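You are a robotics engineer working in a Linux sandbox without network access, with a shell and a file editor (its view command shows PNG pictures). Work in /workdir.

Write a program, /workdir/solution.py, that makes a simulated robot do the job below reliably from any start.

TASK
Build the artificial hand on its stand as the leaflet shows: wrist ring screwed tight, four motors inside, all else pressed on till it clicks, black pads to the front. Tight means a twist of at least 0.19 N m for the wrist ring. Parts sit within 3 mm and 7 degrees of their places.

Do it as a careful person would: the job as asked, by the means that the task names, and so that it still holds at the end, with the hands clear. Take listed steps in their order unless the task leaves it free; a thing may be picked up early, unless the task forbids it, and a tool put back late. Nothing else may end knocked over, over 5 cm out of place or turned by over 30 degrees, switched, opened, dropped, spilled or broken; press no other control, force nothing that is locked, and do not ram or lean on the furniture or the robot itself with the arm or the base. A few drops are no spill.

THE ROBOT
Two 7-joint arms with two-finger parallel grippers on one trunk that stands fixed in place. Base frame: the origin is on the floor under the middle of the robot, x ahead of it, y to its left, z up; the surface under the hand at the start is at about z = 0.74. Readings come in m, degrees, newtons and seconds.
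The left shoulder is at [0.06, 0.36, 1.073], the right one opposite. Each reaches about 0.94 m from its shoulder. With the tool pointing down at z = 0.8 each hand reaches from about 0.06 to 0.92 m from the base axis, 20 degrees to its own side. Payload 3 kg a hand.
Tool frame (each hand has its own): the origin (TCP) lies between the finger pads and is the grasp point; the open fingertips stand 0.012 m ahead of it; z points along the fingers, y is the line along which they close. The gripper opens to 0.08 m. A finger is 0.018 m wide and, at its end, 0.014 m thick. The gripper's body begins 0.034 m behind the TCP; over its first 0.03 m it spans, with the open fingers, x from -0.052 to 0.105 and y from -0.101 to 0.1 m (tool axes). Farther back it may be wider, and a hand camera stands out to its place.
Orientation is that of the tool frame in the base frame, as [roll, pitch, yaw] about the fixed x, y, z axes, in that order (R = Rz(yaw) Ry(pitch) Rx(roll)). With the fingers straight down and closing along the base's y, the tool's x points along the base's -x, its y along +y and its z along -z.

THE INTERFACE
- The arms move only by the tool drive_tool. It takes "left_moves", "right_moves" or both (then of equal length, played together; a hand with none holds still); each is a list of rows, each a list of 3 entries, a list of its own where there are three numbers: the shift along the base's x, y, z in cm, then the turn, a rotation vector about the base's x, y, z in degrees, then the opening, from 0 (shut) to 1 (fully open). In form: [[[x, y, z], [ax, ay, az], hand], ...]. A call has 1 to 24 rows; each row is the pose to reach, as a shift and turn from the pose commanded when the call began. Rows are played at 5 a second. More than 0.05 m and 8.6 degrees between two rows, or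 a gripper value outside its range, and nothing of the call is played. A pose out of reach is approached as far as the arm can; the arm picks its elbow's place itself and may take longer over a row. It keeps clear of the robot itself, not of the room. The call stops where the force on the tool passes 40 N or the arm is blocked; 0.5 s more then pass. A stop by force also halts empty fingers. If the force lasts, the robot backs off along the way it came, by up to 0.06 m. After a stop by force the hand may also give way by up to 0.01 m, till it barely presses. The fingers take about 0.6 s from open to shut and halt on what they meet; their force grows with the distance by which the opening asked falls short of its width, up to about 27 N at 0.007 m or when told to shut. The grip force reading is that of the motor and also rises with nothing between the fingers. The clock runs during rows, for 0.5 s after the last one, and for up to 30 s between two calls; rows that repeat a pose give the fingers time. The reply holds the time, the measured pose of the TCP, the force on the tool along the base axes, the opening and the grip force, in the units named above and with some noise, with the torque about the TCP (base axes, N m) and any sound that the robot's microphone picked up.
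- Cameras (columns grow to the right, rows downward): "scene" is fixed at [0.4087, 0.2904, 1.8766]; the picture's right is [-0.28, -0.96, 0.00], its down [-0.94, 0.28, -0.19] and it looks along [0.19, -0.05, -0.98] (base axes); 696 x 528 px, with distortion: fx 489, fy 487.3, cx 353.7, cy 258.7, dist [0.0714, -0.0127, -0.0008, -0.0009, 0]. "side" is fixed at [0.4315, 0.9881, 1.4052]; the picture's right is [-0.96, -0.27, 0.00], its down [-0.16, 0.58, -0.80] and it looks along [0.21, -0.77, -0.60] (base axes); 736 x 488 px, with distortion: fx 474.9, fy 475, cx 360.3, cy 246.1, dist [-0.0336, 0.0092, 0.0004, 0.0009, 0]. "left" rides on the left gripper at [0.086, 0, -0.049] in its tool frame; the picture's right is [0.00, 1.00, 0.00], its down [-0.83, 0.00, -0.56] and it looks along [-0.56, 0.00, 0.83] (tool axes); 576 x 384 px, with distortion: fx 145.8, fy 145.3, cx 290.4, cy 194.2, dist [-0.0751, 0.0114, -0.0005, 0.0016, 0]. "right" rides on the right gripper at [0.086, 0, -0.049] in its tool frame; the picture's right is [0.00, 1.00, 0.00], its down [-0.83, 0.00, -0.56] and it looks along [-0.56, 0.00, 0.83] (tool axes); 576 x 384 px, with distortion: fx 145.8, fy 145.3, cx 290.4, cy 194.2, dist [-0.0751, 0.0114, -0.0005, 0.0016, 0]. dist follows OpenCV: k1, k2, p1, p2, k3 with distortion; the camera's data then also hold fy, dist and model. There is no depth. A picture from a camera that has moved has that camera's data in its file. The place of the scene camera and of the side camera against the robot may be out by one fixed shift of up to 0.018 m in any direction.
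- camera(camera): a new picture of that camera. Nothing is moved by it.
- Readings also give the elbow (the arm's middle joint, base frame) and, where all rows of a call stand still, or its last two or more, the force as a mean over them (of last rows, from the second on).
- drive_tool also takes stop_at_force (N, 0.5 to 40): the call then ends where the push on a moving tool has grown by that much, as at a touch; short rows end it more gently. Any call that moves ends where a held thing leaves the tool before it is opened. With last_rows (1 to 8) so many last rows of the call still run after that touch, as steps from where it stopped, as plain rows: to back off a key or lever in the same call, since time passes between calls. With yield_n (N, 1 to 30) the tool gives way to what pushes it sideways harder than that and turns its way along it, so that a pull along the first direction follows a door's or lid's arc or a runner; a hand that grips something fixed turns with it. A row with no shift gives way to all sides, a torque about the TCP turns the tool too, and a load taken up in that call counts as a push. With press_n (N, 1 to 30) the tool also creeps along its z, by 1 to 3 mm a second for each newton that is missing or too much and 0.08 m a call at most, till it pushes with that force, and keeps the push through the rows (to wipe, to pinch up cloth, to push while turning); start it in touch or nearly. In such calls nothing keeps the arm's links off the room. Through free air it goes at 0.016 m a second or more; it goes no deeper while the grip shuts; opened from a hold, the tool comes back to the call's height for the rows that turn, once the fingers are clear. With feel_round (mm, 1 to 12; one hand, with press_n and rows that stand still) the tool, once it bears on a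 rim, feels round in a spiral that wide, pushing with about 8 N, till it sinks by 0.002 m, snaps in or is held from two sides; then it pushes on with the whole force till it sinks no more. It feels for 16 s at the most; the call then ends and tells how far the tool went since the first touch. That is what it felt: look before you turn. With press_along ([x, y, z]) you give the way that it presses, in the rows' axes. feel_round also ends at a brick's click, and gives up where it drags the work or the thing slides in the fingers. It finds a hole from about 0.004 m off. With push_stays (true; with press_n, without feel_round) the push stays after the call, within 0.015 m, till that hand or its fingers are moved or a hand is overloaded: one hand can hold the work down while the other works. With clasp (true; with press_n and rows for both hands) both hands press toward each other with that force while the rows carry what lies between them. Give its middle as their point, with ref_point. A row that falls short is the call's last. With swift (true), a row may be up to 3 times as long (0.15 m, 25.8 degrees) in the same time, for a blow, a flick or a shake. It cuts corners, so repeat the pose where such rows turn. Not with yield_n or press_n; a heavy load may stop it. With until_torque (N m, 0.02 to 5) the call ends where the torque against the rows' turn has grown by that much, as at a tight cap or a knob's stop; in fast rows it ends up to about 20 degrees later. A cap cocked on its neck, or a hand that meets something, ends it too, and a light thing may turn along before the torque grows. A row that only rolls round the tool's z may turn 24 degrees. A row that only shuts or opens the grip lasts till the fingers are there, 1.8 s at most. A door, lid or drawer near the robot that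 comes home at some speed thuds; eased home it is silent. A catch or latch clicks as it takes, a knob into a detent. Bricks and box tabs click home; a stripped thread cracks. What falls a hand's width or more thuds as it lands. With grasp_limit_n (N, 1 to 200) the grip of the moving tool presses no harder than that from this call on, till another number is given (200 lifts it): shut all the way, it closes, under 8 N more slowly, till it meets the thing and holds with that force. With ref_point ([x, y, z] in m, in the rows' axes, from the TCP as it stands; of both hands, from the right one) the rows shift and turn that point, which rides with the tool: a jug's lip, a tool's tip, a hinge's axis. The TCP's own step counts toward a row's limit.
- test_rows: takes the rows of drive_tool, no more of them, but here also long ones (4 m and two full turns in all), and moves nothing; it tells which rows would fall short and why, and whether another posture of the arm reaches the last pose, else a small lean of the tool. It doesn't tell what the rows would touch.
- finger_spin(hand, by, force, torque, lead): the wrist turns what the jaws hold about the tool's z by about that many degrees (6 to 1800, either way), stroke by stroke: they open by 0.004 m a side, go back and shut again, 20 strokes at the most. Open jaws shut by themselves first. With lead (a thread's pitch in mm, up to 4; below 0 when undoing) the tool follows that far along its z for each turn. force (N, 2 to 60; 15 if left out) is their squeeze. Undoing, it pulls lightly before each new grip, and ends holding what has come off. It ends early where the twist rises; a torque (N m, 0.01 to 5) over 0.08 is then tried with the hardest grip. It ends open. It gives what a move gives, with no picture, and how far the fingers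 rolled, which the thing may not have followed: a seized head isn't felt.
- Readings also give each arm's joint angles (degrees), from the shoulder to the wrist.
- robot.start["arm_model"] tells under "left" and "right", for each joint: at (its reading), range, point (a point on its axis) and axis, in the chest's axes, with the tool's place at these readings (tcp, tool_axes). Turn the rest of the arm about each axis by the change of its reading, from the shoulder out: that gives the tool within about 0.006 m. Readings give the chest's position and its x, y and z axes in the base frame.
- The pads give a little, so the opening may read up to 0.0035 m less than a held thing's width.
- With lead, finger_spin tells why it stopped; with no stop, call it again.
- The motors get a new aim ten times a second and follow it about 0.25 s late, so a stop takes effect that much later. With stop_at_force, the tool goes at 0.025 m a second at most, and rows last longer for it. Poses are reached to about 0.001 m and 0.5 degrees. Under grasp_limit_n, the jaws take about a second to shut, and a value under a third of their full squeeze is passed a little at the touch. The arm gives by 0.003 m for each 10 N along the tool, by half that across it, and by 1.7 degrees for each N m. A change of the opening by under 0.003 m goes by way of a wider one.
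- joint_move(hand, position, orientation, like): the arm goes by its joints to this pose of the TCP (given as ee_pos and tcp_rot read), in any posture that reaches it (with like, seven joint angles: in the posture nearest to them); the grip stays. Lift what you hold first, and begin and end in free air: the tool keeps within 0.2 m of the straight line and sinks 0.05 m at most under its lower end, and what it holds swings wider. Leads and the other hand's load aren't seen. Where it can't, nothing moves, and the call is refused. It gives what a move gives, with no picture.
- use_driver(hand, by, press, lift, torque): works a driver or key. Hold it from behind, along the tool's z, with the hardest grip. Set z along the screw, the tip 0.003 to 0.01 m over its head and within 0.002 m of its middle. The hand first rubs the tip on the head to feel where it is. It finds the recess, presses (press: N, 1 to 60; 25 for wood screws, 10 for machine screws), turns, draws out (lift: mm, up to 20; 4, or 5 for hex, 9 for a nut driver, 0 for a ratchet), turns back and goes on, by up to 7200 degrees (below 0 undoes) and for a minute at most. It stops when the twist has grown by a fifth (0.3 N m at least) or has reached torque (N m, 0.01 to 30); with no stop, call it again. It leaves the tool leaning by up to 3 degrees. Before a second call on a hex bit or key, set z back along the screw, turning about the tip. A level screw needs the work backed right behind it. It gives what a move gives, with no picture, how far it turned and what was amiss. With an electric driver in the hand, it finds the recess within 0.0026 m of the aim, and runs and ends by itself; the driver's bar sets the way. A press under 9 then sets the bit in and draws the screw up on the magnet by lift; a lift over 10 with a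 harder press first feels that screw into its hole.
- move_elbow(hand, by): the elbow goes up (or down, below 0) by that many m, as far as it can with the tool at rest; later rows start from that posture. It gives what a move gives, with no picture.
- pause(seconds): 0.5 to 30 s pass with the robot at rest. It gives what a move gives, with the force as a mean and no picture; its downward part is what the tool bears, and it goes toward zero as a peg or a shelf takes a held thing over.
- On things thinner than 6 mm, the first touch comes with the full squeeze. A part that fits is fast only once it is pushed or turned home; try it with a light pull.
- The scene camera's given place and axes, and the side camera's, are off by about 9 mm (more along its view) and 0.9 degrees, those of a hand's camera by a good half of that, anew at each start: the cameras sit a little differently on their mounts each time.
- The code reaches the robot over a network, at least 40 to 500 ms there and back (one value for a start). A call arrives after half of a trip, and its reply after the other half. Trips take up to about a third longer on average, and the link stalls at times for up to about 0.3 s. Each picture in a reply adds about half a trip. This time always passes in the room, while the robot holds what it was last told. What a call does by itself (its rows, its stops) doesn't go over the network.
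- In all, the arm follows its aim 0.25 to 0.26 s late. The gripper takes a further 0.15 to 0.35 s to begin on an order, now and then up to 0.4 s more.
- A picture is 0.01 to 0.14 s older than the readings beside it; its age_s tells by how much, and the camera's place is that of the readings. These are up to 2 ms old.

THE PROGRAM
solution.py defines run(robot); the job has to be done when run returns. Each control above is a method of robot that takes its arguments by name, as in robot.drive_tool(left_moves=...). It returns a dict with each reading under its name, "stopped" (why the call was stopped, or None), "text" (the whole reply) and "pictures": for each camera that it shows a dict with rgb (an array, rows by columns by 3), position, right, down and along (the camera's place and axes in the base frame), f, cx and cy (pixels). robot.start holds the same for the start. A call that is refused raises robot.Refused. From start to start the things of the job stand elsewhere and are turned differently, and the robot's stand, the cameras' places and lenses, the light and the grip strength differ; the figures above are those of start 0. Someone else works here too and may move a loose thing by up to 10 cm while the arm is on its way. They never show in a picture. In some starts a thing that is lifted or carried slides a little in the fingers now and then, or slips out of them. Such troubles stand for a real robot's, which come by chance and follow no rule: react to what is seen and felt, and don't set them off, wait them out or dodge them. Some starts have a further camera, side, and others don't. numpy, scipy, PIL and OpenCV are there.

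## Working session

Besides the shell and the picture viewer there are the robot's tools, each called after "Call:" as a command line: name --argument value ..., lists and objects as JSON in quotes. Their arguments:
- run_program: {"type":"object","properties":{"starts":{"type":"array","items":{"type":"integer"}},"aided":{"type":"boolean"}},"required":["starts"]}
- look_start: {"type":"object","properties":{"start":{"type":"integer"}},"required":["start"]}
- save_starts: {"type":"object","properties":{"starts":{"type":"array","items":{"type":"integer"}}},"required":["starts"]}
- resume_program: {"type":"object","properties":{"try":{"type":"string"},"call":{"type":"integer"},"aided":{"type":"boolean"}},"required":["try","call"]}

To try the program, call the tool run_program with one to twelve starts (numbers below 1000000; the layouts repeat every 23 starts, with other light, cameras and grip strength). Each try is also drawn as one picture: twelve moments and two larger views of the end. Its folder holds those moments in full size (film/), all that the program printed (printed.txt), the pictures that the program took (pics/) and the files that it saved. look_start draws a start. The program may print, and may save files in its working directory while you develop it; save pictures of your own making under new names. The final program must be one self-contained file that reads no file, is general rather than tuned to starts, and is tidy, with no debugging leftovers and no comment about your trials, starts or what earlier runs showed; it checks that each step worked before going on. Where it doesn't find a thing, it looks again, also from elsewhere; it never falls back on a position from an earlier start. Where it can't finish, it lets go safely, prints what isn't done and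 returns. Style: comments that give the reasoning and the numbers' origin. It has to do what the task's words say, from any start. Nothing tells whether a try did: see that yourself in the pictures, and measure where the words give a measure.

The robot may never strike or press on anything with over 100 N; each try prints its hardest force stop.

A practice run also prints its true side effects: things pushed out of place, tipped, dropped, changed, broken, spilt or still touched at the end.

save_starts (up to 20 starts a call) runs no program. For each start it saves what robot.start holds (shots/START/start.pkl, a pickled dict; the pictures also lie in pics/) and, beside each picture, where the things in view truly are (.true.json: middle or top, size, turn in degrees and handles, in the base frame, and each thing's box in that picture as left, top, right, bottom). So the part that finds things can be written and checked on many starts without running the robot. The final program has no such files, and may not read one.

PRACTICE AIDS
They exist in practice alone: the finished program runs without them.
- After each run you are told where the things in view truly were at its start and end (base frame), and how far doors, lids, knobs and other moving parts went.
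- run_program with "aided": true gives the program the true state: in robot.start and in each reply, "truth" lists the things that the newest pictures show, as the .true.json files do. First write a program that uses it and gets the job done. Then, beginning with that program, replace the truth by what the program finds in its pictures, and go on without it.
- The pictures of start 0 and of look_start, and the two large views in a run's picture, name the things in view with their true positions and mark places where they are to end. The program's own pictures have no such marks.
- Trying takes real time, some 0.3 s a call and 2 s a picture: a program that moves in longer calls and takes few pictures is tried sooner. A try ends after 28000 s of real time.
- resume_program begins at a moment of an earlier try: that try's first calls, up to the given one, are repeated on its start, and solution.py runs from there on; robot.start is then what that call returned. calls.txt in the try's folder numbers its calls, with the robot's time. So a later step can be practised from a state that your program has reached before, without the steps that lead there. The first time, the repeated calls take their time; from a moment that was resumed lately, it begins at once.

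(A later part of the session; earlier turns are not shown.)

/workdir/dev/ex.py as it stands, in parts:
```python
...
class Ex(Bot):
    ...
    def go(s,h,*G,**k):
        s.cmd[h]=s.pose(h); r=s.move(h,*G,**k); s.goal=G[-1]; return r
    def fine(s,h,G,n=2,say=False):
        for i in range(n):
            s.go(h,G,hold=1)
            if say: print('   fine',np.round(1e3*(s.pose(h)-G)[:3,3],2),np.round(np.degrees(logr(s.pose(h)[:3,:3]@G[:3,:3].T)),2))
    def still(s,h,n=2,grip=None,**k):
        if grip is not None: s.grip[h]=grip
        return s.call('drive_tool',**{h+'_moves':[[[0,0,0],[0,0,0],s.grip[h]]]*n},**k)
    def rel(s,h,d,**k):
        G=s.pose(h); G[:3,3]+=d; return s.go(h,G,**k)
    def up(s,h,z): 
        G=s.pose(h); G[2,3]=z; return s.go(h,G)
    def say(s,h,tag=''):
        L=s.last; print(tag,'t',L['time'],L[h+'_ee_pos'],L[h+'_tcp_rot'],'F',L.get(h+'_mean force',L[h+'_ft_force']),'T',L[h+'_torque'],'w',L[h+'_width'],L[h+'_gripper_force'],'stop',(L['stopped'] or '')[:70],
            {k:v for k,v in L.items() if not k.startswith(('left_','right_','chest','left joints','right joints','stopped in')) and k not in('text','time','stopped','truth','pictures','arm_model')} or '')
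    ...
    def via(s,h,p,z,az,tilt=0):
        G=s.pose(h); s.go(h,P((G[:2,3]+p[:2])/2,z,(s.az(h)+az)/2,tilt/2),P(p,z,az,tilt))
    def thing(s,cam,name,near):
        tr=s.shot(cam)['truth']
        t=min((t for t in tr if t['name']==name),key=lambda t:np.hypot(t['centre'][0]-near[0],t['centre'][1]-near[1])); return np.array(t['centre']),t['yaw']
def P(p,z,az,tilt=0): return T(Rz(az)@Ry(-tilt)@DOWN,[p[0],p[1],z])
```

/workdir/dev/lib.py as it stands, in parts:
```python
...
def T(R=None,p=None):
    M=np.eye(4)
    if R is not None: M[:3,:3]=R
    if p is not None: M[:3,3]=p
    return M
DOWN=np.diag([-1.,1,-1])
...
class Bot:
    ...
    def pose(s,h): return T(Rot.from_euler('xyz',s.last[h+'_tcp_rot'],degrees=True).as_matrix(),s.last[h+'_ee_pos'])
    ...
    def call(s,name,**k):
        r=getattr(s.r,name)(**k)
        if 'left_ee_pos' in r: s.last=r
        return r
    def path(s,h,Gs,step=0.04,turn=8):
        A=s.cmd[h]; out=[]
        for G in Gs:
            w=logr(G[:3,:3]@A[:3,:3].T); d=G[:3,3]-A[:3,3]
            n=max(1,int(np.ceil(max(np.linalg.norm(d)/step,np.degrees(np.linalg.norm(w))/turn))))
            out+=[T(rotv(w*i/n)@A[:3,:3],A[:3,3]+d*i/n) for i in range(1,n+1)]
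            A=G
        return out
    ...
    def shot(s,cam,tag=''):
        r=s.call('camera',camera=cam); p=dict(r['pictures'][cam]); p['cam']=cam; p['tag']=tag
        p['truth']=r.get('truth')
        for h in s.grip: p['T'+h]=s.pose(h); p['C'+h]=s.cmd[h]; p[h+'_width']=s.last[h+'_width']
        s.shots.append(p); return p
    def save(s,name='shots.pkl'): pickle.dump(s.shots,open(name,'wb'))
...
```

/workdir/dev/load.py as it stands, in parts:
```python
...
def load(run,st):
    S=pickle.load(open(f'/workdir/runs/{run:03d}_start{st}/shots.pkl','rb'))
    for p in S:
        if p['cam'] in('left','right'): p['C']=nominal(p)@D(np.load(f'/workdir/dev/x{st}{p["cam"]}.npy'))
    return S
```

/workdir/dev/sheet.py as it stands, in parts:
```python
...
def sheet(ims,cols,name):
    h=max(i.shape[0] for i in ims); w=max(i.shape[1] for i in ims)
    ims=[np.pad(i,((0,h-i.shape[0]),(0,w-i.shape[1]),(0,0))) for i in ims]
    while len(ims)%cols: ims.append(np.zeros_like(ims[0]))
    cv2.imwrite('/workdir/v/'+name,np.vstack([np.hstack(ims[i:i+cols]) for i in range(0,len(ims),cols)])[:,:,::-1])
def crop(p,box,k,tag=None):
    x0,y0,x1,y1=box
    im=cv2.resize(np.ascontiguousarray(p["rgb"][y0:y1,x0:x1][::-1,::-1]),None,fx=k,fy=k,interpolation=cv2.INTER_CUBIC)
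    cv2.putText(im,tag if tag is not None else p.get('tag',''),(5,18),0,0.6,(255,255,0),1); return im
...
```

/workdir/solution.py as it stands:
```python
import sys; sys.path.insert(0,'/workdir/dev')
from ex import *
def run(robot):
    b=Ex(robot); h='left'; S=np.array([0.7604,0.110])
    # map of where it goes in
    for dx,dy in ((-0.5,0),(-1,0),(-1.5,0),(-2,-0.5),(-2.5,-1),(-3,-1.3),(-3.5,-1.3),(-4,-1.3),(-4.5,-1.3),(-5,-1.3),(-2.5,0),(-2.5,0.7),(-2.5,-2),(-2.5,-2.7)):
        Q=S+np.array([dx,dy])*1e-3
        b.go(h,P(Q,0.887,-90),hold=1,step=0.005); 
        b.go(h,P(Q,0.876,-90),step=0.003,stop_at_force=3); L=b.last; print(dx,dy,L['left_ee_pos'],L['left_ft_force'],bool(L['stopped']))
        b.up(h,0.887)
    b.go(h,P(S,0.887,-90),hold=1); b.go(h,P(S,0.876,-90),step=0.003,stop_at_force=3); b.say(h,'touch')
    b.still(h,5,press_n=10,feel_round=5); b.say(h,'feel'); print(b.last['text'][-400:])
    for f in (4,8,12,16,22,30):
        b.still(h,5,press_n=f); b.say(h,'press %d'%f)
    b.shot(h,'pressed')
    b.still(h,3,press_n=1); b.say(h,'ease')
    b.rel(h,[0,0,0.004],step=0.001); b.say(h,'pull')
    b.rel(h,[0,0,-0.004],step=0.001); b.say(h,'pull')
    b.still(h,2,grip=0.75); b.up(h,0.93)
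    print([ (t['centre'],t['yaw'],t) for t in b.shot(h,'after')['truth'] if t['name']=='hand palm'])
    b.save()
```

Call:
resume_program --try "009_start0" --call 43 --aided true

```text
start 0: the program ran to its end; ended at 237 s after 58 calls; force stops 1, the hardest at 40 N; side effects: none; picture: runs/010_start0/film.png
truly, at the start (base frame, m): finger motor middle [0.666, 0.646, 0.757], turned 47.0 degrees; finger motor middle [0.748, 0.421, 0.759], turned -95.0 degrees; finger motor middle [0.743, 0.375, 0.759], turned -95.0 degrees; finger motor middle [0.739, 0.33, 0.759], turned -95.0 degrees; wrist ring middle [0.591, 0.129, 0.75], turned 103.0 degrees; hand palm middle [0.725, 0.206, 0.777], turned -7.0 degrees; knuckle bar middle [0.875, 0.088, 0.758], turned 126.0 degrees; finger link middle [0.68, 0.325, 0.765], turned 144.0 degrees; fingertip middle [0.79, 0.016, 0.762], turned 99.0 degrees; finger link middle [0.554, 0.416, 0.765], turned 73.0 degrees; fingertip middle [0.821, -0.131, 0.762], turned 142.0 degrees; finger link middle [0.599, 0.53, 0.775], turned 177.0 degrees; fingertip middle [0.695, -0.333, 0.762], turned 138.0 degrees; finger link middle [0.559, 0.586, 0.765], turned -44.0 degrees; fingertip middle [0.923, -0.207, 0.762], turned -72.0 degrees; thumb link middle [0.842, 0.352, 0.762], turned -148.0 degrees
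truly, at the end (base frame, m): finger motor middle [0.666, 0.646, 0.757], turned 47.0 degrees; finger motor middle [0.748, 0.421, 0.759], turned -95.0 degrees; finger motor middle [0.743, 0.375, 0.759], turned -95.0 degrees; finger motor middle [0.739, 0.33, 0.759], turned -95.0 degrees; wrist ring middle [0.76, 0.11, 0.786], turned 103.0 degrees; hand palm middle [0.665, 0.224, 0.79], turned 27.0 degrees; knuckle bar middle [0.875, 0.088, 0.758], turned 126.0 degrees; finger link middle [0.68, 0.325, 0.765], turned 144.0 degrees; fingertip middle [0.79, 0.016, 0.762], turned 99.0 degrees; finger link middle [0.554, 0.416, 0.765], turned 73.0 degrees; fingertip middle [0.821, -0.131, 0.762], turned 142.0 degrees; finger link middle [0.599, 0.53, 0.775], turned 177.0 degrees; fingertip middle [0.695, -0.333, 0.762], turned 138.0 degrees; finger link middle [0.559, 0.586, 0.765], turned -44.0 degrees; fingertip middle [0.923, -0.207, 0.762], turned -72.0 degrees; thumb link middle [0.842, 0.352, 0.762], turned -148.0 degrees
7 [0.7574, 0.1072, 0.8765] [0.3, -0.2, 0.5] False
touch t 209.1 [0.7606, 0.1099, 0.8764] [-179.9, -0.2, 89.9] F [-0.7, 0.1, -0.1] T [0.02, 0.0, 0.01] w 0.0 19.1 stop  
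feel t 216.8 [0.7608, 0.1107, 0.8264] [-179.9, 0.0, 89.8] F [-0.24, 0.07, 4.3] T [0.02, 0.01, -0.01] w 0.0 0.1 stop stopped in row 5 (left hand): the force on the tool passed its limit a {'the left tool went since the first touch': [0.0005, 0.0013, 0.0], 'stops so far': '1, the hardest at 40 N'}
bout the tool's z of: [160.0, -200.0]
the left tool went since the first touch: [0.0005, 0.0013, 0.0]
chest position: [0.0, 0.0001, 1.0731]
chest axes: [[1.0, 0.0, 0.0], [0.0, 1.0, 0.0], [0.0, 0.0, 1.0]]
stops so far: 1, the hardest at 40 N
stopped in row 5 (left hand): the force on the tool passed its limit at 40 N (the readings are from after the stop); the commanded pose is now the measured one
press 4 t 218.7 [0.7607, 0.1106, 0.8264] [-179.9, 0.0, 89.8] F [-1.38, 0.92, 3.77] T [-0.02, 0.0, -0.03] w 0.0 0.0 stop  {'stops so far': '1, the hardest at 40 N'}
press 8 t 220.6 [0.7607, 0.1106, 0.8264] [-179.9, 0.0, 89.9] F [-3.63, 1.64, 7.3] T [0.03, 0.03, 0.01] w 0.0 0.2 stop  {'stops so far': '1, the hardest at 40 N'}
press 12 t 222.4 [0.7607, 0.1106, 0.8264] [-180.0, 0.0, 89.9] F [-5.68, 2.46, 11.45] T [0.0, 0.07, 0.06] w 0.0 0.0 stop  {'stops so far': '1, the hardest at 40 N'}
press 16 t 224.4 [0.7607, 0.1106, 0.8264] [-180.0, 0.0, 89.9] F [-7.26, 2.92, 14.91] T [0.04, 0.12, -0.01] w 0.0 0.0 stop  {'stops so far': '1, the hardest at 40 N'}
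press 22 t 226.2 [0.7607, 0.1106, 0.8264] [-180.0, 0.0, 89.9] F [-10.55, 4.26, 21.16] T [0.04, 0.16, 0.02] w 0.0 0.1 stop  {'stops so far': '1, the hardest at 40 N'}
press 30 t 228.1 [0.7607, 0.1106, 0.8264] [179.9, 0.0, 89.9] F [-14.32, 5.77, 28.75] T [0.1, 0.23, -0.01] w 0.0 0.0 stop  {'stops so far': '1, the hardest at 40 N'}
ease t 230.0 [0.7607, 0.1106, 0.8264] [-179.9, 0.0, 89.8] F [-3.58, 1.54, 8.36] T [0.03, -0.01, 0.02] w 0.0 0.0 stop  {'stops so far': '1, the hardest at 40 N'}
pull t 231.8 [0.7604, 0.11, 0.8299] [-179.8, 0.0, 89.8] F [-0.7, -0.5, 0.3] T [0.02, 0.03, -0.01] w 0.0 0.0 stop  {'stops so far': '1, the hardest at 40 N'}
pull t 233.7 [0.7604, 0.11, 0.8263] [-179.9, 0.0, 89.8] F [0.0, -0.2, 1.1] T [-0.01, -0.03, 0.01] w 0.0 0.1 stop  {'stops so far': '1, the hardest at 40 N'}
[([0.665, 0.224, 0.79], 27.0, {'name': 'hand palm', 'centre': [0.665, 0.224, 0.79], 'size': [0.113, 0.054, 0.075], 'yaw': 27.0, 'tilt': 60, 'foot_top_z': [0.722, 0.857]})]
```

```bash
cd /workdir; cat runs/010_start0/printed.txt | head -40
```

```text
-0.5 0 [0.7592, 0.1102, 0.8757] [0.3, 0.8, 0.2] False
-1 0 [0.7592, 0.1098, 0.8755] [0.5, -0.2, 0.2] False
-1.5 0 [0.7593, 0.1099, 0.8763] [-0.9, 0.3, -0.1] False
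-2 -0.5 [0.7578, 0.1094, 0.8761] [0.0, 0.2, 0.0] False
-2.5 -1 [0.7579, 0.1087, 0.876] [-1.6, -0.2, -0.6] False
-3 -1.3 [0.7582, 0.1087, 0.8759] [0.1, 0.3, 0.9] False
-3.5 -1.3 [0.7564, 0.1084, 0.8765] [-0.4, 0.1, 0.4] False
-4 -1.3 [0.7564, 0.1081, 0.876] [0.4, 0.9, 0.1] False
-4.5 -1.3 [0.7559, 0.109, 0.8757] [0.4, 0.0, 1.2] False
-5 -1.3 [0.7559, 0.109, 0.8766] [0.2, -1.0, 0.6] False
-2.5 0 [0.7582, 0.1101, 0.8761] [-0.4, 0.7, 0.7] False
-2.5 0.7 [0.757, 0.1107, 0.8751] [-0.2, -0.2, -0.7] False
-2.5 -2 [0.7583, 0.1076, 0.8754] [-0.6, 0.0, 0.7] False
-2.5 -2.7 [0.7574, 0.1072, 0.8765] [0.3, -0.2, 0.5] False
touch t 209.1 [0.7606, 0.1099, 0.8764] [-179.9, -0.2, 89.9] F [-0.7, 0.1, -0.1] T [0.02, 0.0, 0.01] w 0.0 19.1 stop  
feel t 216.8 [0.7608, 0.1107, 0.8264] [-179.9, 0.0, 89.8] F [-0.24, 0.07, 4.3] T [0.02, 0.01, -0.01] w 0.0 0.1 stop stopped in row 5 (left hand): the force on the tool passed its limit a {'the left tool went since the first touch': [0.0005, 0.0013, 0.0], 'stops so far': '1, the hardest at 40 N'}
bout the tool's z of: [160.0, -200.0]
the left tool went since the first touch: [0.0005, 0.0013, 0.0]
chest position: [0.0, 0.0001, 1.0731]
chest axes: [[1.0, 0.0, 0.0], [0.0, 1.0, 0.0], [0.0, 0.0, 1.0]]
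stops so far: 1, the hardest at 40 N
stopped in row 5 (left hand): the force on the tool passed its limit at 40 N (the readings are from after the stop); the commanded pose is now the measured one
press 4 t 218.7 [0.7607, 0.1106, 0.8264] [-179.9, 0.0, 89.8] F [-1.38, 0.92, 3.77] T [-0.02, 0.0, -0.03] w 0.0 0.0 stop  {'stops so far': '1, the hardest at 40 N'}
press 8 t 220.6 [0.7607, 0.1106, 0.8264] [-179.9, 0.0, 89.9] F [-3.63, 1.64, 7.3] T [0.03, 0.03, 0.01] w 0.0 0.2 stop  {'stops so far': '1, the hardest at 40 N'}
press 12 t 222.4 [0.7607, 0.1106, 0.8264] [-180.0, 0.0, 89.9] F [-5.68, 2.46, 11.45] T [0.0, 0.07, 0.06] w 0.0 0.0 stop  {'stops so far': '1, the hardest at 40 N'}
press 16 t 224.4 [0.7607, 0.1106, 0.8264] [-180.0, 0.0, 89.9] F [-7.26, 2.92, 14.91] T [0.04, 0.12, -0.01] w 0.0 0.0 stop  {'stops so far': '1, the hardest at 40 N'}
press 22 t 226.2 [0.7607, 0.1106, 0.8264] [-180.0, 0.0, 89.9] F [-10.55, 4.26, 21.16] T [0.04, 0.16, 0.02] w 0.0 0.1 stop  {'stops so far': '1, the hardest at 40 N'}
press 30 t 228.1 [0.7607, 0.1106, 0.8264] [179.9, 0.0, 89.9] F [-14.32, 5.77, 28.75] T [0.1, 0.23, -0.01] w 0.0 0.0 stop  {'stops so far': '1, the hardest at 40 N'}
ease t 230.0 [0.7607, 0.1106, 0.8264] [-179.9, 0.0, 89.8] F [-3.58, 1.54, 8.36] T [0.03, -0.01, 0.02] w 0.0 0.0 stop  {'stops so far': '1, the hardest at 40 N'}
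pull t 231.8 [0.7604, 0.11, 0.8299] [-179.8, 0.0, 89.8] F [-0.7, -0.5, 0.3] T [0.02, 0.03, -0.01] w 0.0 0.0 stop  {'stops so far': '1, the hardest at 40 N'}
pull t 233.7 [0.7604, 0.11, 0.8263] [-179.9, 0.0, 89.8] F [0.0, -0.2, 1.1] T [-0.01, -0.03, 0.01] w 0.0 0.1 stop  {'stops so far': '1, the hardest at 40 N'}
[([0.665, 0.224, 0.79], 27.0, {'name': 'hand palm', 'centre': [0.665, 0.224, 0.79], 'size': [0.113, 0.054, 0.075], 'yaw': 27.0, 'tilt': 60, 'foot_top_z': [0.722, 0.857]})]
```

View /workdir/runs/010_start0/film.png

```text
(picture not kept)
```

```bash
cd /workdir; sed -n '40,52p' runs/010_start0/calls.txt; ls runs/010_start0 runs/010_start0/film
```

```text
40 143.3 s camera
41 144.5 s drive_tool
42 145.8 s drive_tool
43 146.1 s camera
44 151.5 s drive_tool
45 153.2 s drive_tool
46 154.3 s drive_tool
47 155.7 s drive_tool
48 157.3 s drive_tool
49 158.3 s drive_tool
50 159.6 s drive_tool
51 161.3 s drive_tool
52 162.3 s drive_tool
runs/010_start0:
calls.txt
film
film.png
pics
printed.txt
shots.pkl
solution.py

runs/010_start0/film:
00_37s.png
01_91s.png
02_129s.png
03_143s.png
04_152s.png
05_160s.png
06_169s.png
07_179s.png
08_189s.png
09_217s.png
10_228s.png
11_237s.png
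```

```bash
cd /workdir; python3 - <<'EOF'
s=open('solution.py').read()
s=s.replace("    # map of where it goes in\n","    b.say(h,'start')\n    if b.last['left_width']<0.02: return\n")
open('solution.py','w').write(s)
EOF
```

```text
(no output)
```

Call:
resume_program --try "009_start0" --call 45 --aided true

```text
start 0: the program ran to its end; ended at 151 s after 0 calls; force stops 0; side effects: none; picture: runs/011_start0/film.png
truly, at the start (base frame, m): finger motor middle [0.666, 0.646, 0.757], turned 47.0 degrees; finger motor middle [0.748, 0.421, 0.759], turned -95.0 degrees; finger motor middle [0.743, 0.375, 0.759], turned -95.0 degrees; finger motor middle [0.739, 0.33, 0.759], turned -95.0 degrees; wrist ring middle [0.591, 0.129, 0.75], turned 103.0 degrees; hand palm middle [0.725, 0.206, 0.777], turned -7.0 degrees; knuckle bar middle [0.875, 0.088, 0.758], turned 126.0 degrees; finger link middle [0.68, 0.325, 0.765], turned 144.0 degrees; fingertip middle [0.79, 0.016, 0.762], turned 99.0 degrees; finger link middle [0.554, 0.416, 0.765], turned 73.0 degrees; fingertip middle [0.821, -0.131, 0.762], turned 142.0 degrees; finger link middle [0.599, 0.53, 0.775], turned 177.0 degrees; fingertip middle [0.695, -0.333, 0.762], turned 138.0 degrees; finger link middle [0.559, 0.586, 0.765], turned -44.0 degrees; fingertip middle [0.923, -0.207, 0.762], turned -72.0 degrees; thumb link middle [0.842, 0.352, 0.762], turned -148.0 degrees
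truly, at the end (base frame, m): finger motor middle [0.666, 0.646, 0.757], turned 47.0 degrees; finger motor middle [0.748, 0.421, 0.759], turned -95.0 degrees; finger motor middle [0.743, 0.375, 0.759], turned -95.0 degrees; finger motor middle [0.739, 0.33, 0.759], turned -95.0 degrees; wrist ring middle [0.76, 0.11, 0.786], turned 103.0 degrees; hand palm middle [0.665, 0.224, 0.79], turned 27.0 degrees; knuckle bar middle [0.875, 0.088, 0.758], turned 126.0 degrees; finger link middle [0.68, 0.325, 0.765], turned 144.0 degrees; fingertip middle [0.79, 0.016, 0.762], turned 99.0 degrees; finger link middle [0.554, 0.416, 0.765], turned 73.0 degrees; fingertip middle [0.821, -0.131, 0.762], turned 142.0 degrees; finger link middle [0.599, 0.53, 0.775], turned 177.0 degrees; fingertip middle [0.695, -0.333, 0.762], turned 138.0 degrees; finger link middle [0.559, 0.586, 0.765], turned -44.0 degrees; fingertip middle [0.923, -0.207, 0.762], turned -72.0 degrees; thumb link middle [0.842, 0.352, 0.762], turned -148.0 degrees
start t 150.5 [0.7136, 0.1979, 0.8487] [-180.0, -0.1, 172.6] F [-0.5, -0.5, -1.0] T [-0.01, -0.05, -0.04] w 0.0 18.9 stop  {'taken': ''}
```

```bash
cd /workdir; cat runs/011_start0/printed.txt | head -18
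```

```text
start t 150.5 [0.7136, 0.1979, 0.8487] [-180.0, -0.1, 172.6] F [-0.5, -0.5, -1.0] T [-0.01, -0.05, -0.04] w 0.0 18.9 stop  {'taken': ''}
```

```bash
cd /workdir; cat >> dev/ex.py <<'EOF'
def pick(b,h,p,z,az,tilt=0,zt=0.88,w=0.6):
    b.grip[h]=w; b.via(h,p,max(zt,b.pose(h)[2,3]),az,tilt); b.go(h,P(p,z+0.04,az,tilt),hold=1); b.go(h,P(p,z,az,tilt),step=0.02,hold=1)
    b.still(h,1,grip=0); b.say(h,'shut')
def insert(b,h,Q,z,az,tilt=0,fs=(4,8,12,16,22,30),depth=0.03,feel=4,pull=True):
    b.go(h,P(Q,z,az,tilt),hold=1); b.go(h,P(Q,z,az,tilt),hold=1); b.shot(h,'over')
    b.go(h,P(Q,z-depth,az,tilt),step=0.004,stop_at_force=3); b.say(h,'touch')
    if feel: b.still(h,3,press_n=fs[0],feel_round=feel,press_along=[0,0,-1]); b.say(h,'feel')
    for f in fs:
        b.still(h,4,press_n=f,press_along=[0,0,-1]); b.say(h,'press %d'%f)
    b.shot(h,'pressed')
    b.still(h,4,press_n=1,press_along=[0,0,-1]); b.say(h,'ease')
    if pull:
        b.rel(h,[0,0,0.004],step=0.001,hold=2); b.say(h,'pull')
        b.rel(h,[0,0,-0.003],step=0.001,hold=2); b.say(h,'back')
def truth(b,h,name): print([(t['centre'],t['yaw'],t.get('tilt'),t.get('foot_top_z')) for t in b.shot(h,'after')['truth'] if t['name']==name])
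EOF
cat > solution.py <<'EOF'
import sys; sys.path.insert(0,'/workdir/dev')
from ex import *
def run(robot):
    b=Ex(robot); h='left'; S=np.array([0.7603,0.1098])
    b.go('right',T(DOWN,[0.4,-0.45,1.0]))
    b.via(h,np.array([0.57,0.15]),0.92,0)
    p,_=b.thing(h,'wrist ring',(0,0)); b.via(h,p,0.86,0); p,_=b.thing(h,'wrist ring',(0,0)); print(p)
    pick(b,h,p,0.7555,0,zt=0.8,w=1); b.up(h,0.84); b.via(h,S,0.84,80); b.fine(h,P(S,0.835,80),1)
    b.go(h,P(S,0.79,80),step=0.005,stop_at_force=3); b.say(h,'touch')
    b.call('finger_spin',hand=h,by=1500,lead=2,torque=0.3,force=15); b.say(h,'spin'); truth(b,h,'wrist ring')
    b.grip[h]=0.75; b.up(h,0.88); p=np.array([0.7125,0.199])
    pick(b,h,p,0.809,-7,w=0.75); b.up(h,0.895); b.via(h,S,0.895,-90); b.say(h,'carried')
    if b.last['left_width']<0.02: return
    for dx,dy in ((-0.5,0),(-1,0),(-1.5,0),(-2,0),(-2.5,0),(-3,0),(-3.5,0),(-4,0),(-2,1),(-2,2),(-2,-1),(-2,-2)):
        Q=S+np.array([dx,dy])*1e-3
        b.go(h,P(Q,0.887,-90),hold=1,step=0.005); 
        b.go(h,P(Q,0.876,-90),step=0.003,stop_at_force=3); L=b.last; print(dx,dy,L['left_ee_pos'],L['left_ft_force'],bool(L['stopped']))
        b.up(h,0.887)
    insert(b,h,S+[0.001,0],0.887,-90)
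    b.still(h,2,grip=0.75); b.up(h,0.93); truth(b,h,'hand palm')
    b.save()
EOF
```

```text
(no output)
```

Call:
run_program --starts '[23]' --aided true

```text
start 23: the program ran to its end; ended at 157 s after 77 calls; force stops 0; side effects: none; picture: runs/012_start23/film.png
truly, at the start (base frame, m): finger motor middle [0.666, 0.646, 0.757], turned 47.0 degrees; finger motor middle [0.748, 0.421, 0.759], turned -95.0 degrees; finger motor middle [0.743, 0.375, 0.759], turned -95.0 degrees; finger motor middle [0.739, 0.33, 0.759], turned -95.0 degrees; wrist ring middle [0.591, 0.129, 0.75], turned 103.0 degrees; hand palm middle [0.725, 0.206, 0.777], turned -7.0 degrees; knuckle bar middle [0.875, 0.088, 0.758], turned 126.0 degrees; finger link middle [0.68, 0.325, 0.765], turned 144.0 degrees; fingertip middle [0.79, 0.016, 0.762], turned 99.0 degrees; finger link middle [0.554, 0.416, 0.765], turned 73.0 degrees; fingertip middle [0.821, -0.131, 0.762], turned 142.0 degrees; finger link middle [0.599, 0.53, 0.775], turned 177.0 degrees; fingertip middle [0.695, -0.333, 0.762], turned 138.0 degrees; finger link middle [0.559, 0.586, 0.765], turned -44.0 degrees; fingertip middle [0.923, -0.207, 0.762], turned -72.0 degrees; thumb link middle [0.842, 0.352, 0.762], turned -148.0 degrees
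truly, at the end (base frame, m): finger motor middle [0.666, 0.646, 0.757], turned 47.0 degrees; finger motor middle [0.748, 0.421, 0.759], turned -95.0 degrees; finger motor middle [0.743, 0.375, 0.759], turned -95.0 degrees; finger motor middle [0.739, 0.33, 0.759], turned -95.0 degrees; wrist ring middle [0.76, 0.11, 0.788], turned -128.0 degrees; hand palm middle [0.768, 0.097, 0.836], turned -90.0 degrees; knuckle bar middle [0.875, 0.088, 0.758], turned 126.0 degrees; finger link middle [0.68, 0.325, 0.765], turned 144.0 degrees; fingertip middle [0.79, 0.016, 0.762], turned 99.0 degrees; finger link middle [0.554, 0.416, 0.765], turned 73.0 degrees; fingertip middle [0.821, -0.131, 0.762], turned 142.0 degrees; finger link middle [0.599, 0.53, 0.775], turned 177.0 degrees; fingertip middle [0.695, -0.333, 0.762], turned 138.0 degrees; finger link middle [0.559, 0.586, 0.765], turned -44.0 degrees; fingertip middle [0.923, -0.207, 0.762], turned -72.0 degrees; thumb link middle [0.842, 0.352, 0.762], turned -148.0 degrees
, 0.8083] [-180.0, -0.2, 172.8] F [-0.03, -0.15, 0.16] T [0.02, -0.01, 0.02] w 0.0337 41.2 stop  
carried t 94.3 [0.7612, 0.1095, 0.8944] [179.9, 0.1, 90.5] F [0.2, 0.5, -0.4] T [0.0, -0.01, 0.02] w 0.0337 40.6 stop  
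-0.5 0 [0.76, 0.1099, 0.8766] [-0.3, -1.7, -0.7] False
-1 0 [0.759, 0.1098, 0.8756] [0.5, -1.7, -1.8] False
-1.5 0 [0.7588, 0.1095, 0.8769] [-0.2, -1.9, -2.2] False
-2 0 [0.7589, 0.1091, 0.881] [1.1, 0.4, -1.8] True
-2.5 0 [0.7588, 0.1096, 0.8769] [-0.3, -0.8, -1.3] True
-3 0 [0.7576, 0.1086, 0.8822] [0.4, -0.2, 0.3] True
-3.5 0 [0.7581, 0.1093, 0.8809] [0.9, 0.2, -1.4] True
-4 0 [0.7572, 0.109, 0.8822] [0.8, -0.1, 0.6] True
-2 1 [0.7588, 0.1102, 0.8813] [-0.5, -1.2, -1.2] True
-2 2 [0.7584, 0.1119, 0.8821] [0.2, 0.0, -0.5] True
-2 -1 [0.7589, 0.1084, 0.8811] [-0.7, 0.3, -0.9] True
-2 -2 [0.7589, 0.1072, 0.8824] [-0.7, 0.1, -0.1] True
touch t 136.0 [0.7614, 0.1101, 0.8821] [179.8, -0.1, 89.9] F [0.4, 0.3, 0.5] T [0.01, 0.01, 0.01] w 0.0333 39.9 stop stopped in row 4 (left hand): the force on the tool changed by as much 
feel t 141.3 [0.7592, 0.1095, 0.8663] [-179.8, 0.1, 90.3] F [-0.31, -0.13, 1.04] T [-0.02, 0.0, 0.04] w 0.0333 39.9 stop stopped in row 3 (left hand): it sank and bears again, or is held from {'the left tool went since the first touch': [-0.0023, -0.0006, -0.0157]}
press 4 t 142.7 [0.7591, 0.1094, 0.8663] [-179.8, 0.0, 90.3] F [-0.64, 0.11, 1.91] T [0.06, -0.01, -0.01] w 0.0333 39.4 stop  
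press 8 t 144.0 [0.7591, 0.1093, 0.8662] [-179.9, -0.1, 90.3] F [-2.17, 0.37, 6.24] T [0.14, 0.0, 0.0] w 0.0333 40.0 stop  
press 12 t 145.4 [0.7591, 0.1092, 0.8662] [-179.9, -0.2, 90.3] F [-3.75, 0.94, 10.33] T [0.16, 0.1, 0.01] w 0.0333 40.1 stop  
press 16 t 146.8 [0.7591, 0.1091, 0.8661] [-179.9, -0.2, 90.3] F [-5.48, 1.54, 13.85] T [0.21, 0.07, 0.0] w 0.0333 39.7 stop  
press 22 t 148.1 [0.7591, 0.1091, 0.8661] [-179.9, -0.1, 90.3] F [-8.03, 2.98, 20.29] T [0.38, 0.14, 0.0] w 0.0333 40.1 stop  
press 30 t 149.5 [0.759, 0.109, 0.8661] [-180.0, -0.1, 90.3] F [-10.68, 3.23, 26.95] T [0.46, 0.16, 0.01] w 0.0333 39.7 stop  
ease t 151.0 [0.7592, 0.1096, 0.8664] [-179.7, 0.4, 90.3] F [-1.93, 0.74, 5.98] T [-0.01, -0.04, -0.05] w 0.0334 39.5 stop  
pull t 152.9 [0.7594, 0.1101, 0.8704] [-179.6, 0.4, 90.3] F [-0.26, -0.27, -1.06] T [-0.01, 0.05, -0.05] w 0.0328 39.3 stop  
back t 154.7 [0.7591, 0.1098, 0.8671] [-179.7, 0.4, 90.3] F [0.01, -0.31, -1.33] T [0.03, 0.0, 0.02] w 0.0328 39.5 stop  
[([0.768, 0.097, 0.836], -90.0, 0, [0.798, 0.873])]
```

```bash
cd /workdir; cat runs/012_start23/printed.txt | head -22
```

```text
[0.591 0.129 0.75 ]
shut t 10.8 [0.5914, 0.131, 0.7565] [180.0, 0.0, -180.0] F [-0.18, 0.05, 0.04] T [0.02, -0.03, 0.03] w 0.0451 41.2 stop  
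touch t 17.9 [0.7604, 0.1095, 0.8058] [180.0, 0.1, -99.8] F [0.0, 0.2, 0.2] T [0.02, 0.02, 0.01] w 0.0451 40.7 stop stopped in row 8 (left hand): the force on the tool changed by as much 
spin t 77.4 [0.7599, 0.1101, 0.8009] [-179.3, 0.0, -51.1] F [0.02, 0.29, -0.08] T [0.02, -0.03, 0.02] w 0.0696 0.0 stop  {'fingers rolled': 1030.0, 'strokes': 6}
[([0.76, 0.11, 0.788], -128.0, 0, [0.778, 0.798])]
shut t 90.2 [0.7128, 0.2004, 0.8083] [-180.0, -0.2, 172.8] F [-0.03, -0.15, 0.16] T [0.02, -0.01, 0.02] w 0.0337 41.2 stop  
carried t 94.3 [0.7612, 0.1095, 0.8944] [179.9, 0.1, 90.5] F [0.2, 0.5, -0.4] T [0.0, -0.01, 0.02] w 0.0337 40.6 stop  
-0.5 0 [0.76, 0.1099, 0.8766] [-0.3, -1.7, -0.7] False
-1 0 [0.759, 0.1098, 0.8756] [0.5, -1.7, -1.8] False
-1.5 0 [0.7588, 0.1095, 0.8769] [-0.2, -1.9, -2.2] False
-2 0 [0.7589, 0.1091, 0.881] [1.1, 0.4, -1.8] True
-2.5 0 [0.7588, 0.1096, 0.8769] [-0.3, -0.8, -1.3] True
-3 0 [0.7576, 0.1086, 0.8822] [0.4, -0.2, 0.3] True
-3.5 0 [0.7581, 0.1093, 0.8809] [0.9, 0.2, -1.4] True
-4 0 [0.7572, 0.109, 0.8822] [0.8, -0.1, 0.6] True
-2 1 [0.7588, 0.1102, 0.8813] [-0.5, -1.2, -1.2] True
-2 2 [0.7584, 0.1119, 0.8821] [0.2, 0.0, -0.5] True
-2 -1 [0.7589, 0.1084, 0.8811] [-0.7, 0.3, -0.9] True
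-2 -2 [0.7589, 0.1072, 0.8824] [-0.7, 0.1, -0.1] True
touch t 136.0 [0.7614, 0.1101, 0.8821] [179.8, -0.1, 89.9] F [0.4, 0.3, 0.5] T [0.01, 0.01, 0.01] w 0.0333 39.9 stop stopped in row 4 (left hand): the force on the tool changed by as much 
feel t 141.3 [0.7592, 0.1095, 0.8663] [-179.8, 0.1, 90.3] F [-0.31, -0.13, 1.04] T [-0.02, 0.0, 0.04] w 0.0333 39.9 stop stopped in row 3 (left hand): it sank and bears again, or is held from {'the left tool went since the first touch': [-0.0023, -0.0006, -0.0157]}
press 4 t 142.7 [0.7591, 0.1094, 0.8663] [-179.8, 0.0, 90.3] F [-0.64, 0.11, 1.91] T [0.06, -0.01, -0.01] w 0.0333 39.4 stop  
```

```bash
cd /workdir; grep -n spin runs/012_start23/calls.txt; cat > solution.py <<'EOF'
import sys; sys.path.insert(0,'/workdir/dev')
from ex import *
def run(robot):
    b=Ex(robot); h='left'; S=np.array([0.7603,0.1098])
    for i in range(3):
        b.call('finger_spin',hand=h,by=720,lead=2,torque=0.3,force=15); b.say(h,'spin'); truth(b,h,'wrist ring')
        if b.last['stopped']: break
    b.grip[h]=0.75; b.up(h,0.88); p=np.array([0.7125,0.199])
    pick(b,h,p,0.809,-7,w=0.75); b.up(h,0.895); b.via(h,S,0.895,-90); b.say(h,'carried')
    if b.last['left_width']<0.02: return
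    insert(b,h,S+[-0.001,0],0.887,-90)
    b.still(h,2,grip=0.75); b.up(h,0.93); truth(b,h,'hand palm')
    for i,near in enumerate(((0.739,0.33),(0.743,0.375),(0.748,0.421),(0.666,0.646))):
        b.via(h,np.array(near),0.93,-60); p,_=b.thing(h,'finger motor',near)
        pick(b,h,p,p[2]+0.019,-60,w=0.4); b.up(h,0.92); Q=S+[0,0.021*(i-1.5)]; b.via(h,Q,0.92,-90)
        insert(b,h,Q,0.912,-90,fs=(4,8,16) if i==0 else (4,),pull=i==0,depth=0.04,feel=4 if i<2 else 0); b.still(h,2,grip=0.4); b.up(h,0.93); truth(b,h,'finger motor')
    b.save()
EOF
```

```text
14:14 77.4 s finger_spin
```

Call:
resume_program --try "012_start23" --call 14 --aided true

```text
start 23: the program ran to its end; ended at 263 s after 105 calls; force stops 0; side effects: none; picture: runs/013_start23/film.png
truly, at the start (base frame, m): finger motor middle [0.666, 0.646, 0.757], turned 47.0 degrees; finger motor middle [0.748, 0.421, 0.759], turned -95.0 degrees; finger motor middle [0.743, 0.375, 0.759], turned -95.0 degrees; finger motor middle [0.739, 0.33, 0.759], turned -95.0 degrees; wrist ring middle [0.591, 0.129, 0.75], turned 103.0 degrees; hand palm middle [0.725, 0.206, 0.777], turned -7.0 degrees; knuckle bar middle [0.875, 0.088, 0.758], turned 126.0 degrees; finger link middle [0.68, 0.325, 0.765], turned 144.0 degrees; fingertip middle [0.79, 0.016, 0.762], turned 99.0 degrees; finger link middle [0.554, 0.416, 0.765], turned 73.0 degrees; fingertip middle [0.821, -0.131, 0.762], turned 142.0 degrees; finger link middle [0.599, 0.53, 0.775], turned 177.0 degrees; fingertip middle [0.695, -0.333, 0.762], turned 138.0 degrees; finger link middle [0.559, 0.586, 0.765], turned -44.0 degrees; fingertip middle [0.923, -0.207, 0.762], turned -72.0 degrees; thumb link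 middle [0.842, 0.352, 0.762], turned -148.0 degrees
truly, at the end (base frame, m): finger motor middle [0.76, 0.141, 0.866], turned -1.0 degrees; finger motor middle [0.756, 0.116, 0.883], turned -129.0 degrees; finger motor middle [0.76, 0.099, 0.866], turned -125.0 degrees; finger motor middle [0.76, 0.078, 0.866], turned -124.0 degrees; wrist ring middle [0.76, 0.11, 0.786], turned -127.0 degrees; hand palm middle [0.768, 0.097, 0.834], turned -90.0 degrees; knuckle bar middle [0.875, 0.088, 0.758], turned 126.0 degrees; finger link middle [0.68, 0.325, 0.765], turned 144.0 degrees; fingertip middle [0.79, 0.016, 0.762], turned 99.0 degrees; finger link middle [0.554, 0.416, 0.765], turned 73.0 degrees; fingertip middle [0.821, -0.131, 0.762], turned 142.0 degrees; finger link middle [0.599, 0.53, 0.775], turned 177.0 degrees; fingertip middle [0.695, -0.333, 0.762], turned 138.0 degrees; finger link middle [0.559, 0.586, 0.765], turned -44.0 degrees; fingertip middle [0.923, -0.207, 0.762], turned -72.0 degrees; thumb link middle [0.842, 0.352, 0.762], turned -148.0 degrees
20.2] F [0.15, -0.17, 0.08] T [0.01, -0.01, 0.0] w 0.0108 40.7 stop  
touch t 210.3 [0.7595, 0.0993, 0.9069] [179.9, 0.1, 90.2] F [0.1, -0.2, 0.4] T [-0.01, -0.01, -0.01] w 0.0108 41.0 stop stopped in row 3 (left hand): the force on the tool changed by as much 
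feel t 215.6 [0.7596, 0.0999, 0.8855] [179.9, 0.1, 90.2] F [0.3, 0.78, 1.42] T [0.02, -0.01, 0.04] w 0.0108 41.6 stop stopped in row 3 (left hand): it sank and bears again, or is held from {'the left tool went since the first touch': [0.0004, 0.0004, -0.0213]}
press 4 t 216.9 [0.7597, 0.0999, 0.8854] [179.8, 0.1, 90.2] F [-0.97, 0.7, 3.53] T [-0.03, 0.05, -0.02] w 0.0108 41.0 stop  
ease t 218.4 [0.7597, 0.0999, 0.8855] [179.9, 0.1, 90.2] F [-0.07, 0.21, 1.27] T [0.0, -0.02, -0.03] w 0.0108 40.8 stop  
[([0.666, 0.646, 0.757], 47.0, 0, [0.74, 0.774]), ([0.748, 0.421, 0.759], -96.0, 0, [0.742, 0.776]), ([0.76, 0.099, 0.866], -125.0, 0, [0.849, 0.883]), ([0.76, 0.078, 0.866], -124.0, 0, [0.849, 0.883])]
shut t 228.3 [0.7473, 0.4199, 0.7766] [179.9, 0.0, 119.8] F [0.21, -0.18, 0.33] T [-0.01, 0.01, -0.01] w 0.0111 40.4 stop  
touch t 236.6 [0.7612, 0.121, 0.906] [180.0, 0.1, 90.0] F [0.0, -0.8, -0.1] T [-0.02, 0.02, 0.0] w 0.0111 41.4 stop stopped in row 4 (left hand): the force on the tool changed by as much 
press 4 t 238.0 [0.7613, 0.1211, 0.906] [179.9, 0.0, 90.0] F [-0.85, 0.1, 2.78] T [0.02, 0.04, -0.02] w 0.0111 41.0 stop  
ease t 239.4 [0.7613, 0.1211, 0.906] [180.0, 0.1, 90.0] F [-0.14, -0.24, 1.76] T [0.0, 0.0, -0.01] w 0.0111 40.9 stop  
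[([0.666, 0.646, 0.757], 47.0, 0, [0.74, 0.774]), ([0.756, 0.116, 0.883], -130.0, 27, [0.865, 0.901]), ([0.76, 0.099, 0.866], -125.0, 0, [0.849, 0.883]), ([0.76, 0.078, 0.866], -124.0, 0, [0.849, 0.883])]
shut t 250.2 [0.6678, 0.6467, 0.7748] [180.0, 0.2, 120.3] F [-0.02, -0.16, 0.03] T [0.0, 0.01, -0.03] w 0.0108 41.1 stop  
touch t 258.2 [0.7608, 0.1407, 0.9055] [-179.6, -0.1, 90.3] F [-0.1, 0.6, -0.7] T [0.0, 0.02, 0.0] w 0.0108 40.9 stop stopped in row 4 (left hand): the force on the tool changed by as much 
press 4 t 259.6 [0.7608, 0.1407, 0.9054] [-179.6, -0.1, 90.3] F [-1.86, 0.68, 3.38] T [-0.01, 0.02, 0.0] w 0.0108 40.8 stop  
ease t 261.1 [0.7607, 0.1408, 0.9053] [-179.6, -0.1, 90.3] F [-0.66, -0.04, 1.31] T [0.02, 0.04, 0.0] w 0.0108 40.6 stop  
[([0.76, 0.141, 0.866], -1.0, 0, [0.849, 0.883]), ([0.756, 0.116, 0.883], -129.0, 27, [0.865, 0.901]), ([0.76, 0.099, 0.866], -125.0, 0, [0.849, 0.883]), ([0.76, 0.078, 0.866], -124.0, 0, [0.849, 0.883])]
```

```bash
cd /workdir; cat runs/013_start23/printed.txt | cut -c1-260 | head -34
```

```text
spin t 130.0 [0.7596, 0.1108, 0.7994] [179.9, -0.5, 111.7] F [-0.06, 0.15, 0.06] T [-0.03, 0.04, -0.01] w 0.0692 0.1 stop the twist at the wrist rose to the torque asked for {'fingers rolled': 364.0, 'strokes': 5}
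[([0.76, 0.11, 0.786], -127.0, 0, [0.776, 0.796])]
shut t 137.2 [0.7134, 0.1995, 0.8093] [-179.8, -0.1, 173.1] F [-0.28, -0.03, 0.14] T [0.02, 0.03, -0.02] w 0.0333 40.9 stop  
carried t 141.3 [0.7605, 0.1101, 0.8961] [179.7, 0.1, 90.1] F [0.5, 0.6, -1.4] T [0.04, 0.01, -0.02] w 0.0333 40.5 stop  
touch t 144.5 [0.76, 0.1095, 0.8831] [179.9, -0.3, 90.1] F [1.1, -1.2, -0.6] T [0.0, -0.04, -0.01] w 0.0333 41.1 stop stopped in row 3 (left hand): the force on the tool changed by as much 
feel t 149.6 [0.7583, 0.1079, 0.865] [179.8, 0.1, 90.1] F [-0.59, -0.13, 0.69] T [0.0, -0.02, -0.03] w 0.0331 41.3 stop stopped in row 3 (left hand): it sank and bears again, or is held from {'the left tool went since the first touch': [-0.0016, -0.0015, -0.01
press 4 t 151.0 [0.7583, 0.1079, 0.865] [179.8, 0.1, 90.1] F [-1.05, 0.44, 2.78] T [0.0, 0.06, 0.05] w 0.0331 41.3 stop  
press 8 t 152.3 [0.7583, 0.1079, 0.865] [179.8, 0.1, 90.1] F [-2.38, 1.28, 6.21] T [-0.02, 0.07, -0.03] w 0.0331 41.0 stop  
press 12 t 153.7 [0.7583, 0.1078, 0.865] [179.8, 0.1, 90.1] F [-4.04, 1.81, 9.78] T [0.05, 0.16, -0.01] w 0.0331 40.9 stop  
press 16 t 155.1 [0.7583, 0.1078, 0.865] [179.8, 0.1, 90.0] F [-5.89, 2.56, 14.66] T [0.07, 0.19, -0.03] w 0.0331 41.1 stop  
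press 22 t 156.4 [0.7583, 0.1078, 0.865] [179.8, 0.0, 90.0] F [-7.92, 3.39, 19.45] T [0.11, 0.23, -0.01] w 0.0331 41.0 stop  
press 30 t 157.8 [0.7583, 0.1078, 0.865] [179.8, 0.0, 90.0] F [-11.33, 4.74, 27.44] T [0.15, 0.35, 0.0] w 0.0331 41.3 stop  
ease t 159.3 [0.7583, 0.1078, 0.865] [179.8, 0.1, 90.0] F [-1.84, 0.74, 5.34] T [-0.03, 0.0, -0.03] w 0.0331 41.0 stop  
pull t 161.2 [0.7583, 0.1078, 0.865] [179.9, 0.1, 90.0] F [1.61, -0.58, -12.62] T [0.03, -0.04, 0.0] w 0.0331 41.2 stop  
back t 163.0 [0.7583, 0.1078, 0.865] [179.9, 0.1, 90.0] F [-1.82, 0.82, -7.56] T [0.01, -0.02, -0.02] w 0.0331 40.7 stop  
[([0.768, 0.097, 0.834], -90.0, 0, [0.796, 0.871])]
shut t 172.8 [0.7401, 0.3301, 0.7785] [179.9, 0.2, 119.6] F [0.11, -0.06, 0.14] T [0.0, 0.02, 0.0] w 0.0106 40.9 stop  
touch t 180.7 [0.7608, 0.0779, 0.886] [180.0, 0.0, 90.2] F [0.9, -0.3, 0.2] T [0.02, -0.01, -0.01] w 0.0105 41.3 stop stopped in row 9 (left hand): the force on the tool changed by as much 
feel t 184.3 [0.7592, 0.0784, 0.8854] [179.4, 0.1, 90.3] F [-0.72, 0.44, 3.48] T [0.01, -0.05, -0.02] w 0.0105 40.5 stop stopped in row 3 (left hand): it sank and bears again, or is held from {'the left tool went since the first touch': [-0.0014, 0.0003, -0.00
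press 4 t 185.7 [0.7594, 0.0783, 0.8854] [179.4, 0.1, 90.3] F [-0.65, 0.72, 3.52] T [0.01, 0.08, -0.02] w 0.0105 41.1 stop  
press 8 t 187.1 [0.7596, 0.0781, 0.8853] [179.4, 0.1, 90.3] F [-1.83, 1.21, 7.62] T [0.01, 0.1, -0.04] w 0.0105 40.7 stop  
press 16 t 188.4 [0.7602, 0.0779, 0.8852] [179.2, 0.3, 90.3] F [-2.99, 1.07, 13.97] T [0.03, 0.13, -0.02] w 0.0105 40.5 stop  
ease t 189.9 [0.7594, 0.078, 0.8853] [179.4, 0.1, 90.3] F [0.46, 0.21, 4.55] T [0.02, -0.02, -0.02] w 0.0105 41.0 stop  
pull t 191.8 [0.7594, 0.0781, 0.8885] [179.4, 0.1, 90.3] F [0.56, -0.33, -0.1] T [0.0, -0.02, -0.01] w 0.0105 41.1 stop  
back t 193.6 [0.7595, 0.0781, 0.8856] [179.4, 0.1, 90.3] F [-0.25, 0.31, 0.22] T [0.02, 0.03, 0.0] w 0.0105 40.6 stop  
[([0.666, 0.646, 0.757], 47.0, 0, [0.74, 0.774]), ([0.748, 0.421, 0.759], -95.0, 0, [0.742, 0.776]), ([0.743, 0.375, 0.759], -95.0, 0, [0.742, 0.776]), ([0.76, 0.078, 0.866], -124.0, 0, [0.849, 0.883])]
shut t 203.3 [0.7424, 0.3758, 0.7783] [-179.9, 0.0, 120.2] F [0.15, -0.17, 0.08] T [0.01, -0.01, 0.0] w 0.0108 40.7 stop  
touch t 210.3 [0.7595, 0.0993, 0.9069] [179.9, 0.1, 90.2] F [0.1, -0.2, 0.4] T [-0.01, -0.01, -0.01] w 0.0108 41.0 stop stopped in row 3 (left hand): the force on the tool changed by as much 
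feel t 215.6 [0.7596, 0.0999, 0.8855] [179.9, 0.1, 90.2] F [0.3, 0.78, 1.42] T [0.02, -0.01, 0.04] w 0.0108 41.6 stop stopped in row 3 (left hand): it sank and bears again, or is held from {'the left tool went since the first touch': [0.0004, 0.0004, -0.0213]}
press 4 t 216.9 [0.7597, 0.0999, 0.8854] [179.8, 0.1, 90.2] F [-0.97, 0.7, 3.53] T [-0.03, 0.05, -0.02] w 0.0108 41.0 stop  
ease t 218.4 [0.7597, 0.0999, 0.8855] [179.9, 0.1, 90.2] F [-0.07, 0.21, 1.27] T [0.0, -0.02, -0.03] w 0.0108 40.8 stop  
[([0.666, 0.646, 0.757], 47.0, 0, [0.74, 0.774]), ([0.748, 0.421, 0.759], -96.0, 0, [0.742, 0.776]), ([0.76, 0.099, 0.866], -125.0, 0, [0.849, 0.883]), ([0.76, 0.078, 0.866], -124.0, 0, [0.849, 0.883])]
shut t 228.3 [0.7473, 0.4199, 0.7766] [179.9, 0.0, 119.8] F [0.21, -0.18, 0.33] T [-0.01, 0.01, -0.01] w 0.0111 40.4 stop  
touch t 236.6 [0.7612, 0.121, 0.906] [180.0, 0.1, 90.0] F [0.0, -0.8, -0.1] T [-0.02, 0.02, 0.0] w 0.0111 41.4 stop stopped in row 4 (left hand): the force on the tool changed by as much 
```

```bash
cd /workdir; grep feel runs/013_start23/printed.txt | cut -c130-600; grep -n -E " (216|218|219|22[0-9]|23[0-7])\.[0-9] s" runs/013_start23/calls.txt
```

```text
n row 3 (left hand): it sank and bears again, or is held from {'the left tool went since the first touch': [-0.0016, -0.0015, -0.0178], 'heard': 'snap'}
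in row 3 (left hand): it sank and bears again, or is held from {'the left tool went since the first touch': [-0.0014, 0.0003, -0.0001]}
row 3 (left hand): it sank and bears again, or is held from {'the left tool went since the first touch': [0.0004, 0.0004, -0.0213]}
78:78 216.9 s drive_tool
80:80 218.4 s drive_tool
81:81 219.7 s drive_tool
82:82 220.7 s drive_tool
83:83 220.8 s camera
84:84 223.4 s drive_tool
85:85 223.4 s camera
86:86 224.4 s drive_tool
87:87 225.8 s drive_tool
88:88 227.2 s drive_tool
89:89 228.3 s drive_tool
90:90 229.7 s drive_tool
91:91 232.6 s drive_tool
92:92 234.3 s drive_tool
93:93 235.2 s drive_tool
94:94 235.3 s camera
95:95 236.6 s drive_tool
```

```bash
cd /workdir/dev; cat > t.py <<'EOF'
from models import *
S4=load(4,0); S=load(6,0); S9=load(9,0)
print([(i,p['tag']) for i,p in enumerate(S) if 'palm' in p['tag']])
ims=[]
for i in (29,30,31,32,33,34):
    if i<len(S): ims.append(crop(S[i],(120,20,460,300),1.9,S[i]['tag']))
sheet(ims,3,'a.png')
EOF
python3 t.py
```

```text
[(28, 'palm held'), (29, 'palm 0 -80'), (30, 'palm 0 top 0'), (31, 'palm held'), (32, 'palm -180 -80'), (33, 'palm -180 top 0'), (34, 'palm held')]
```

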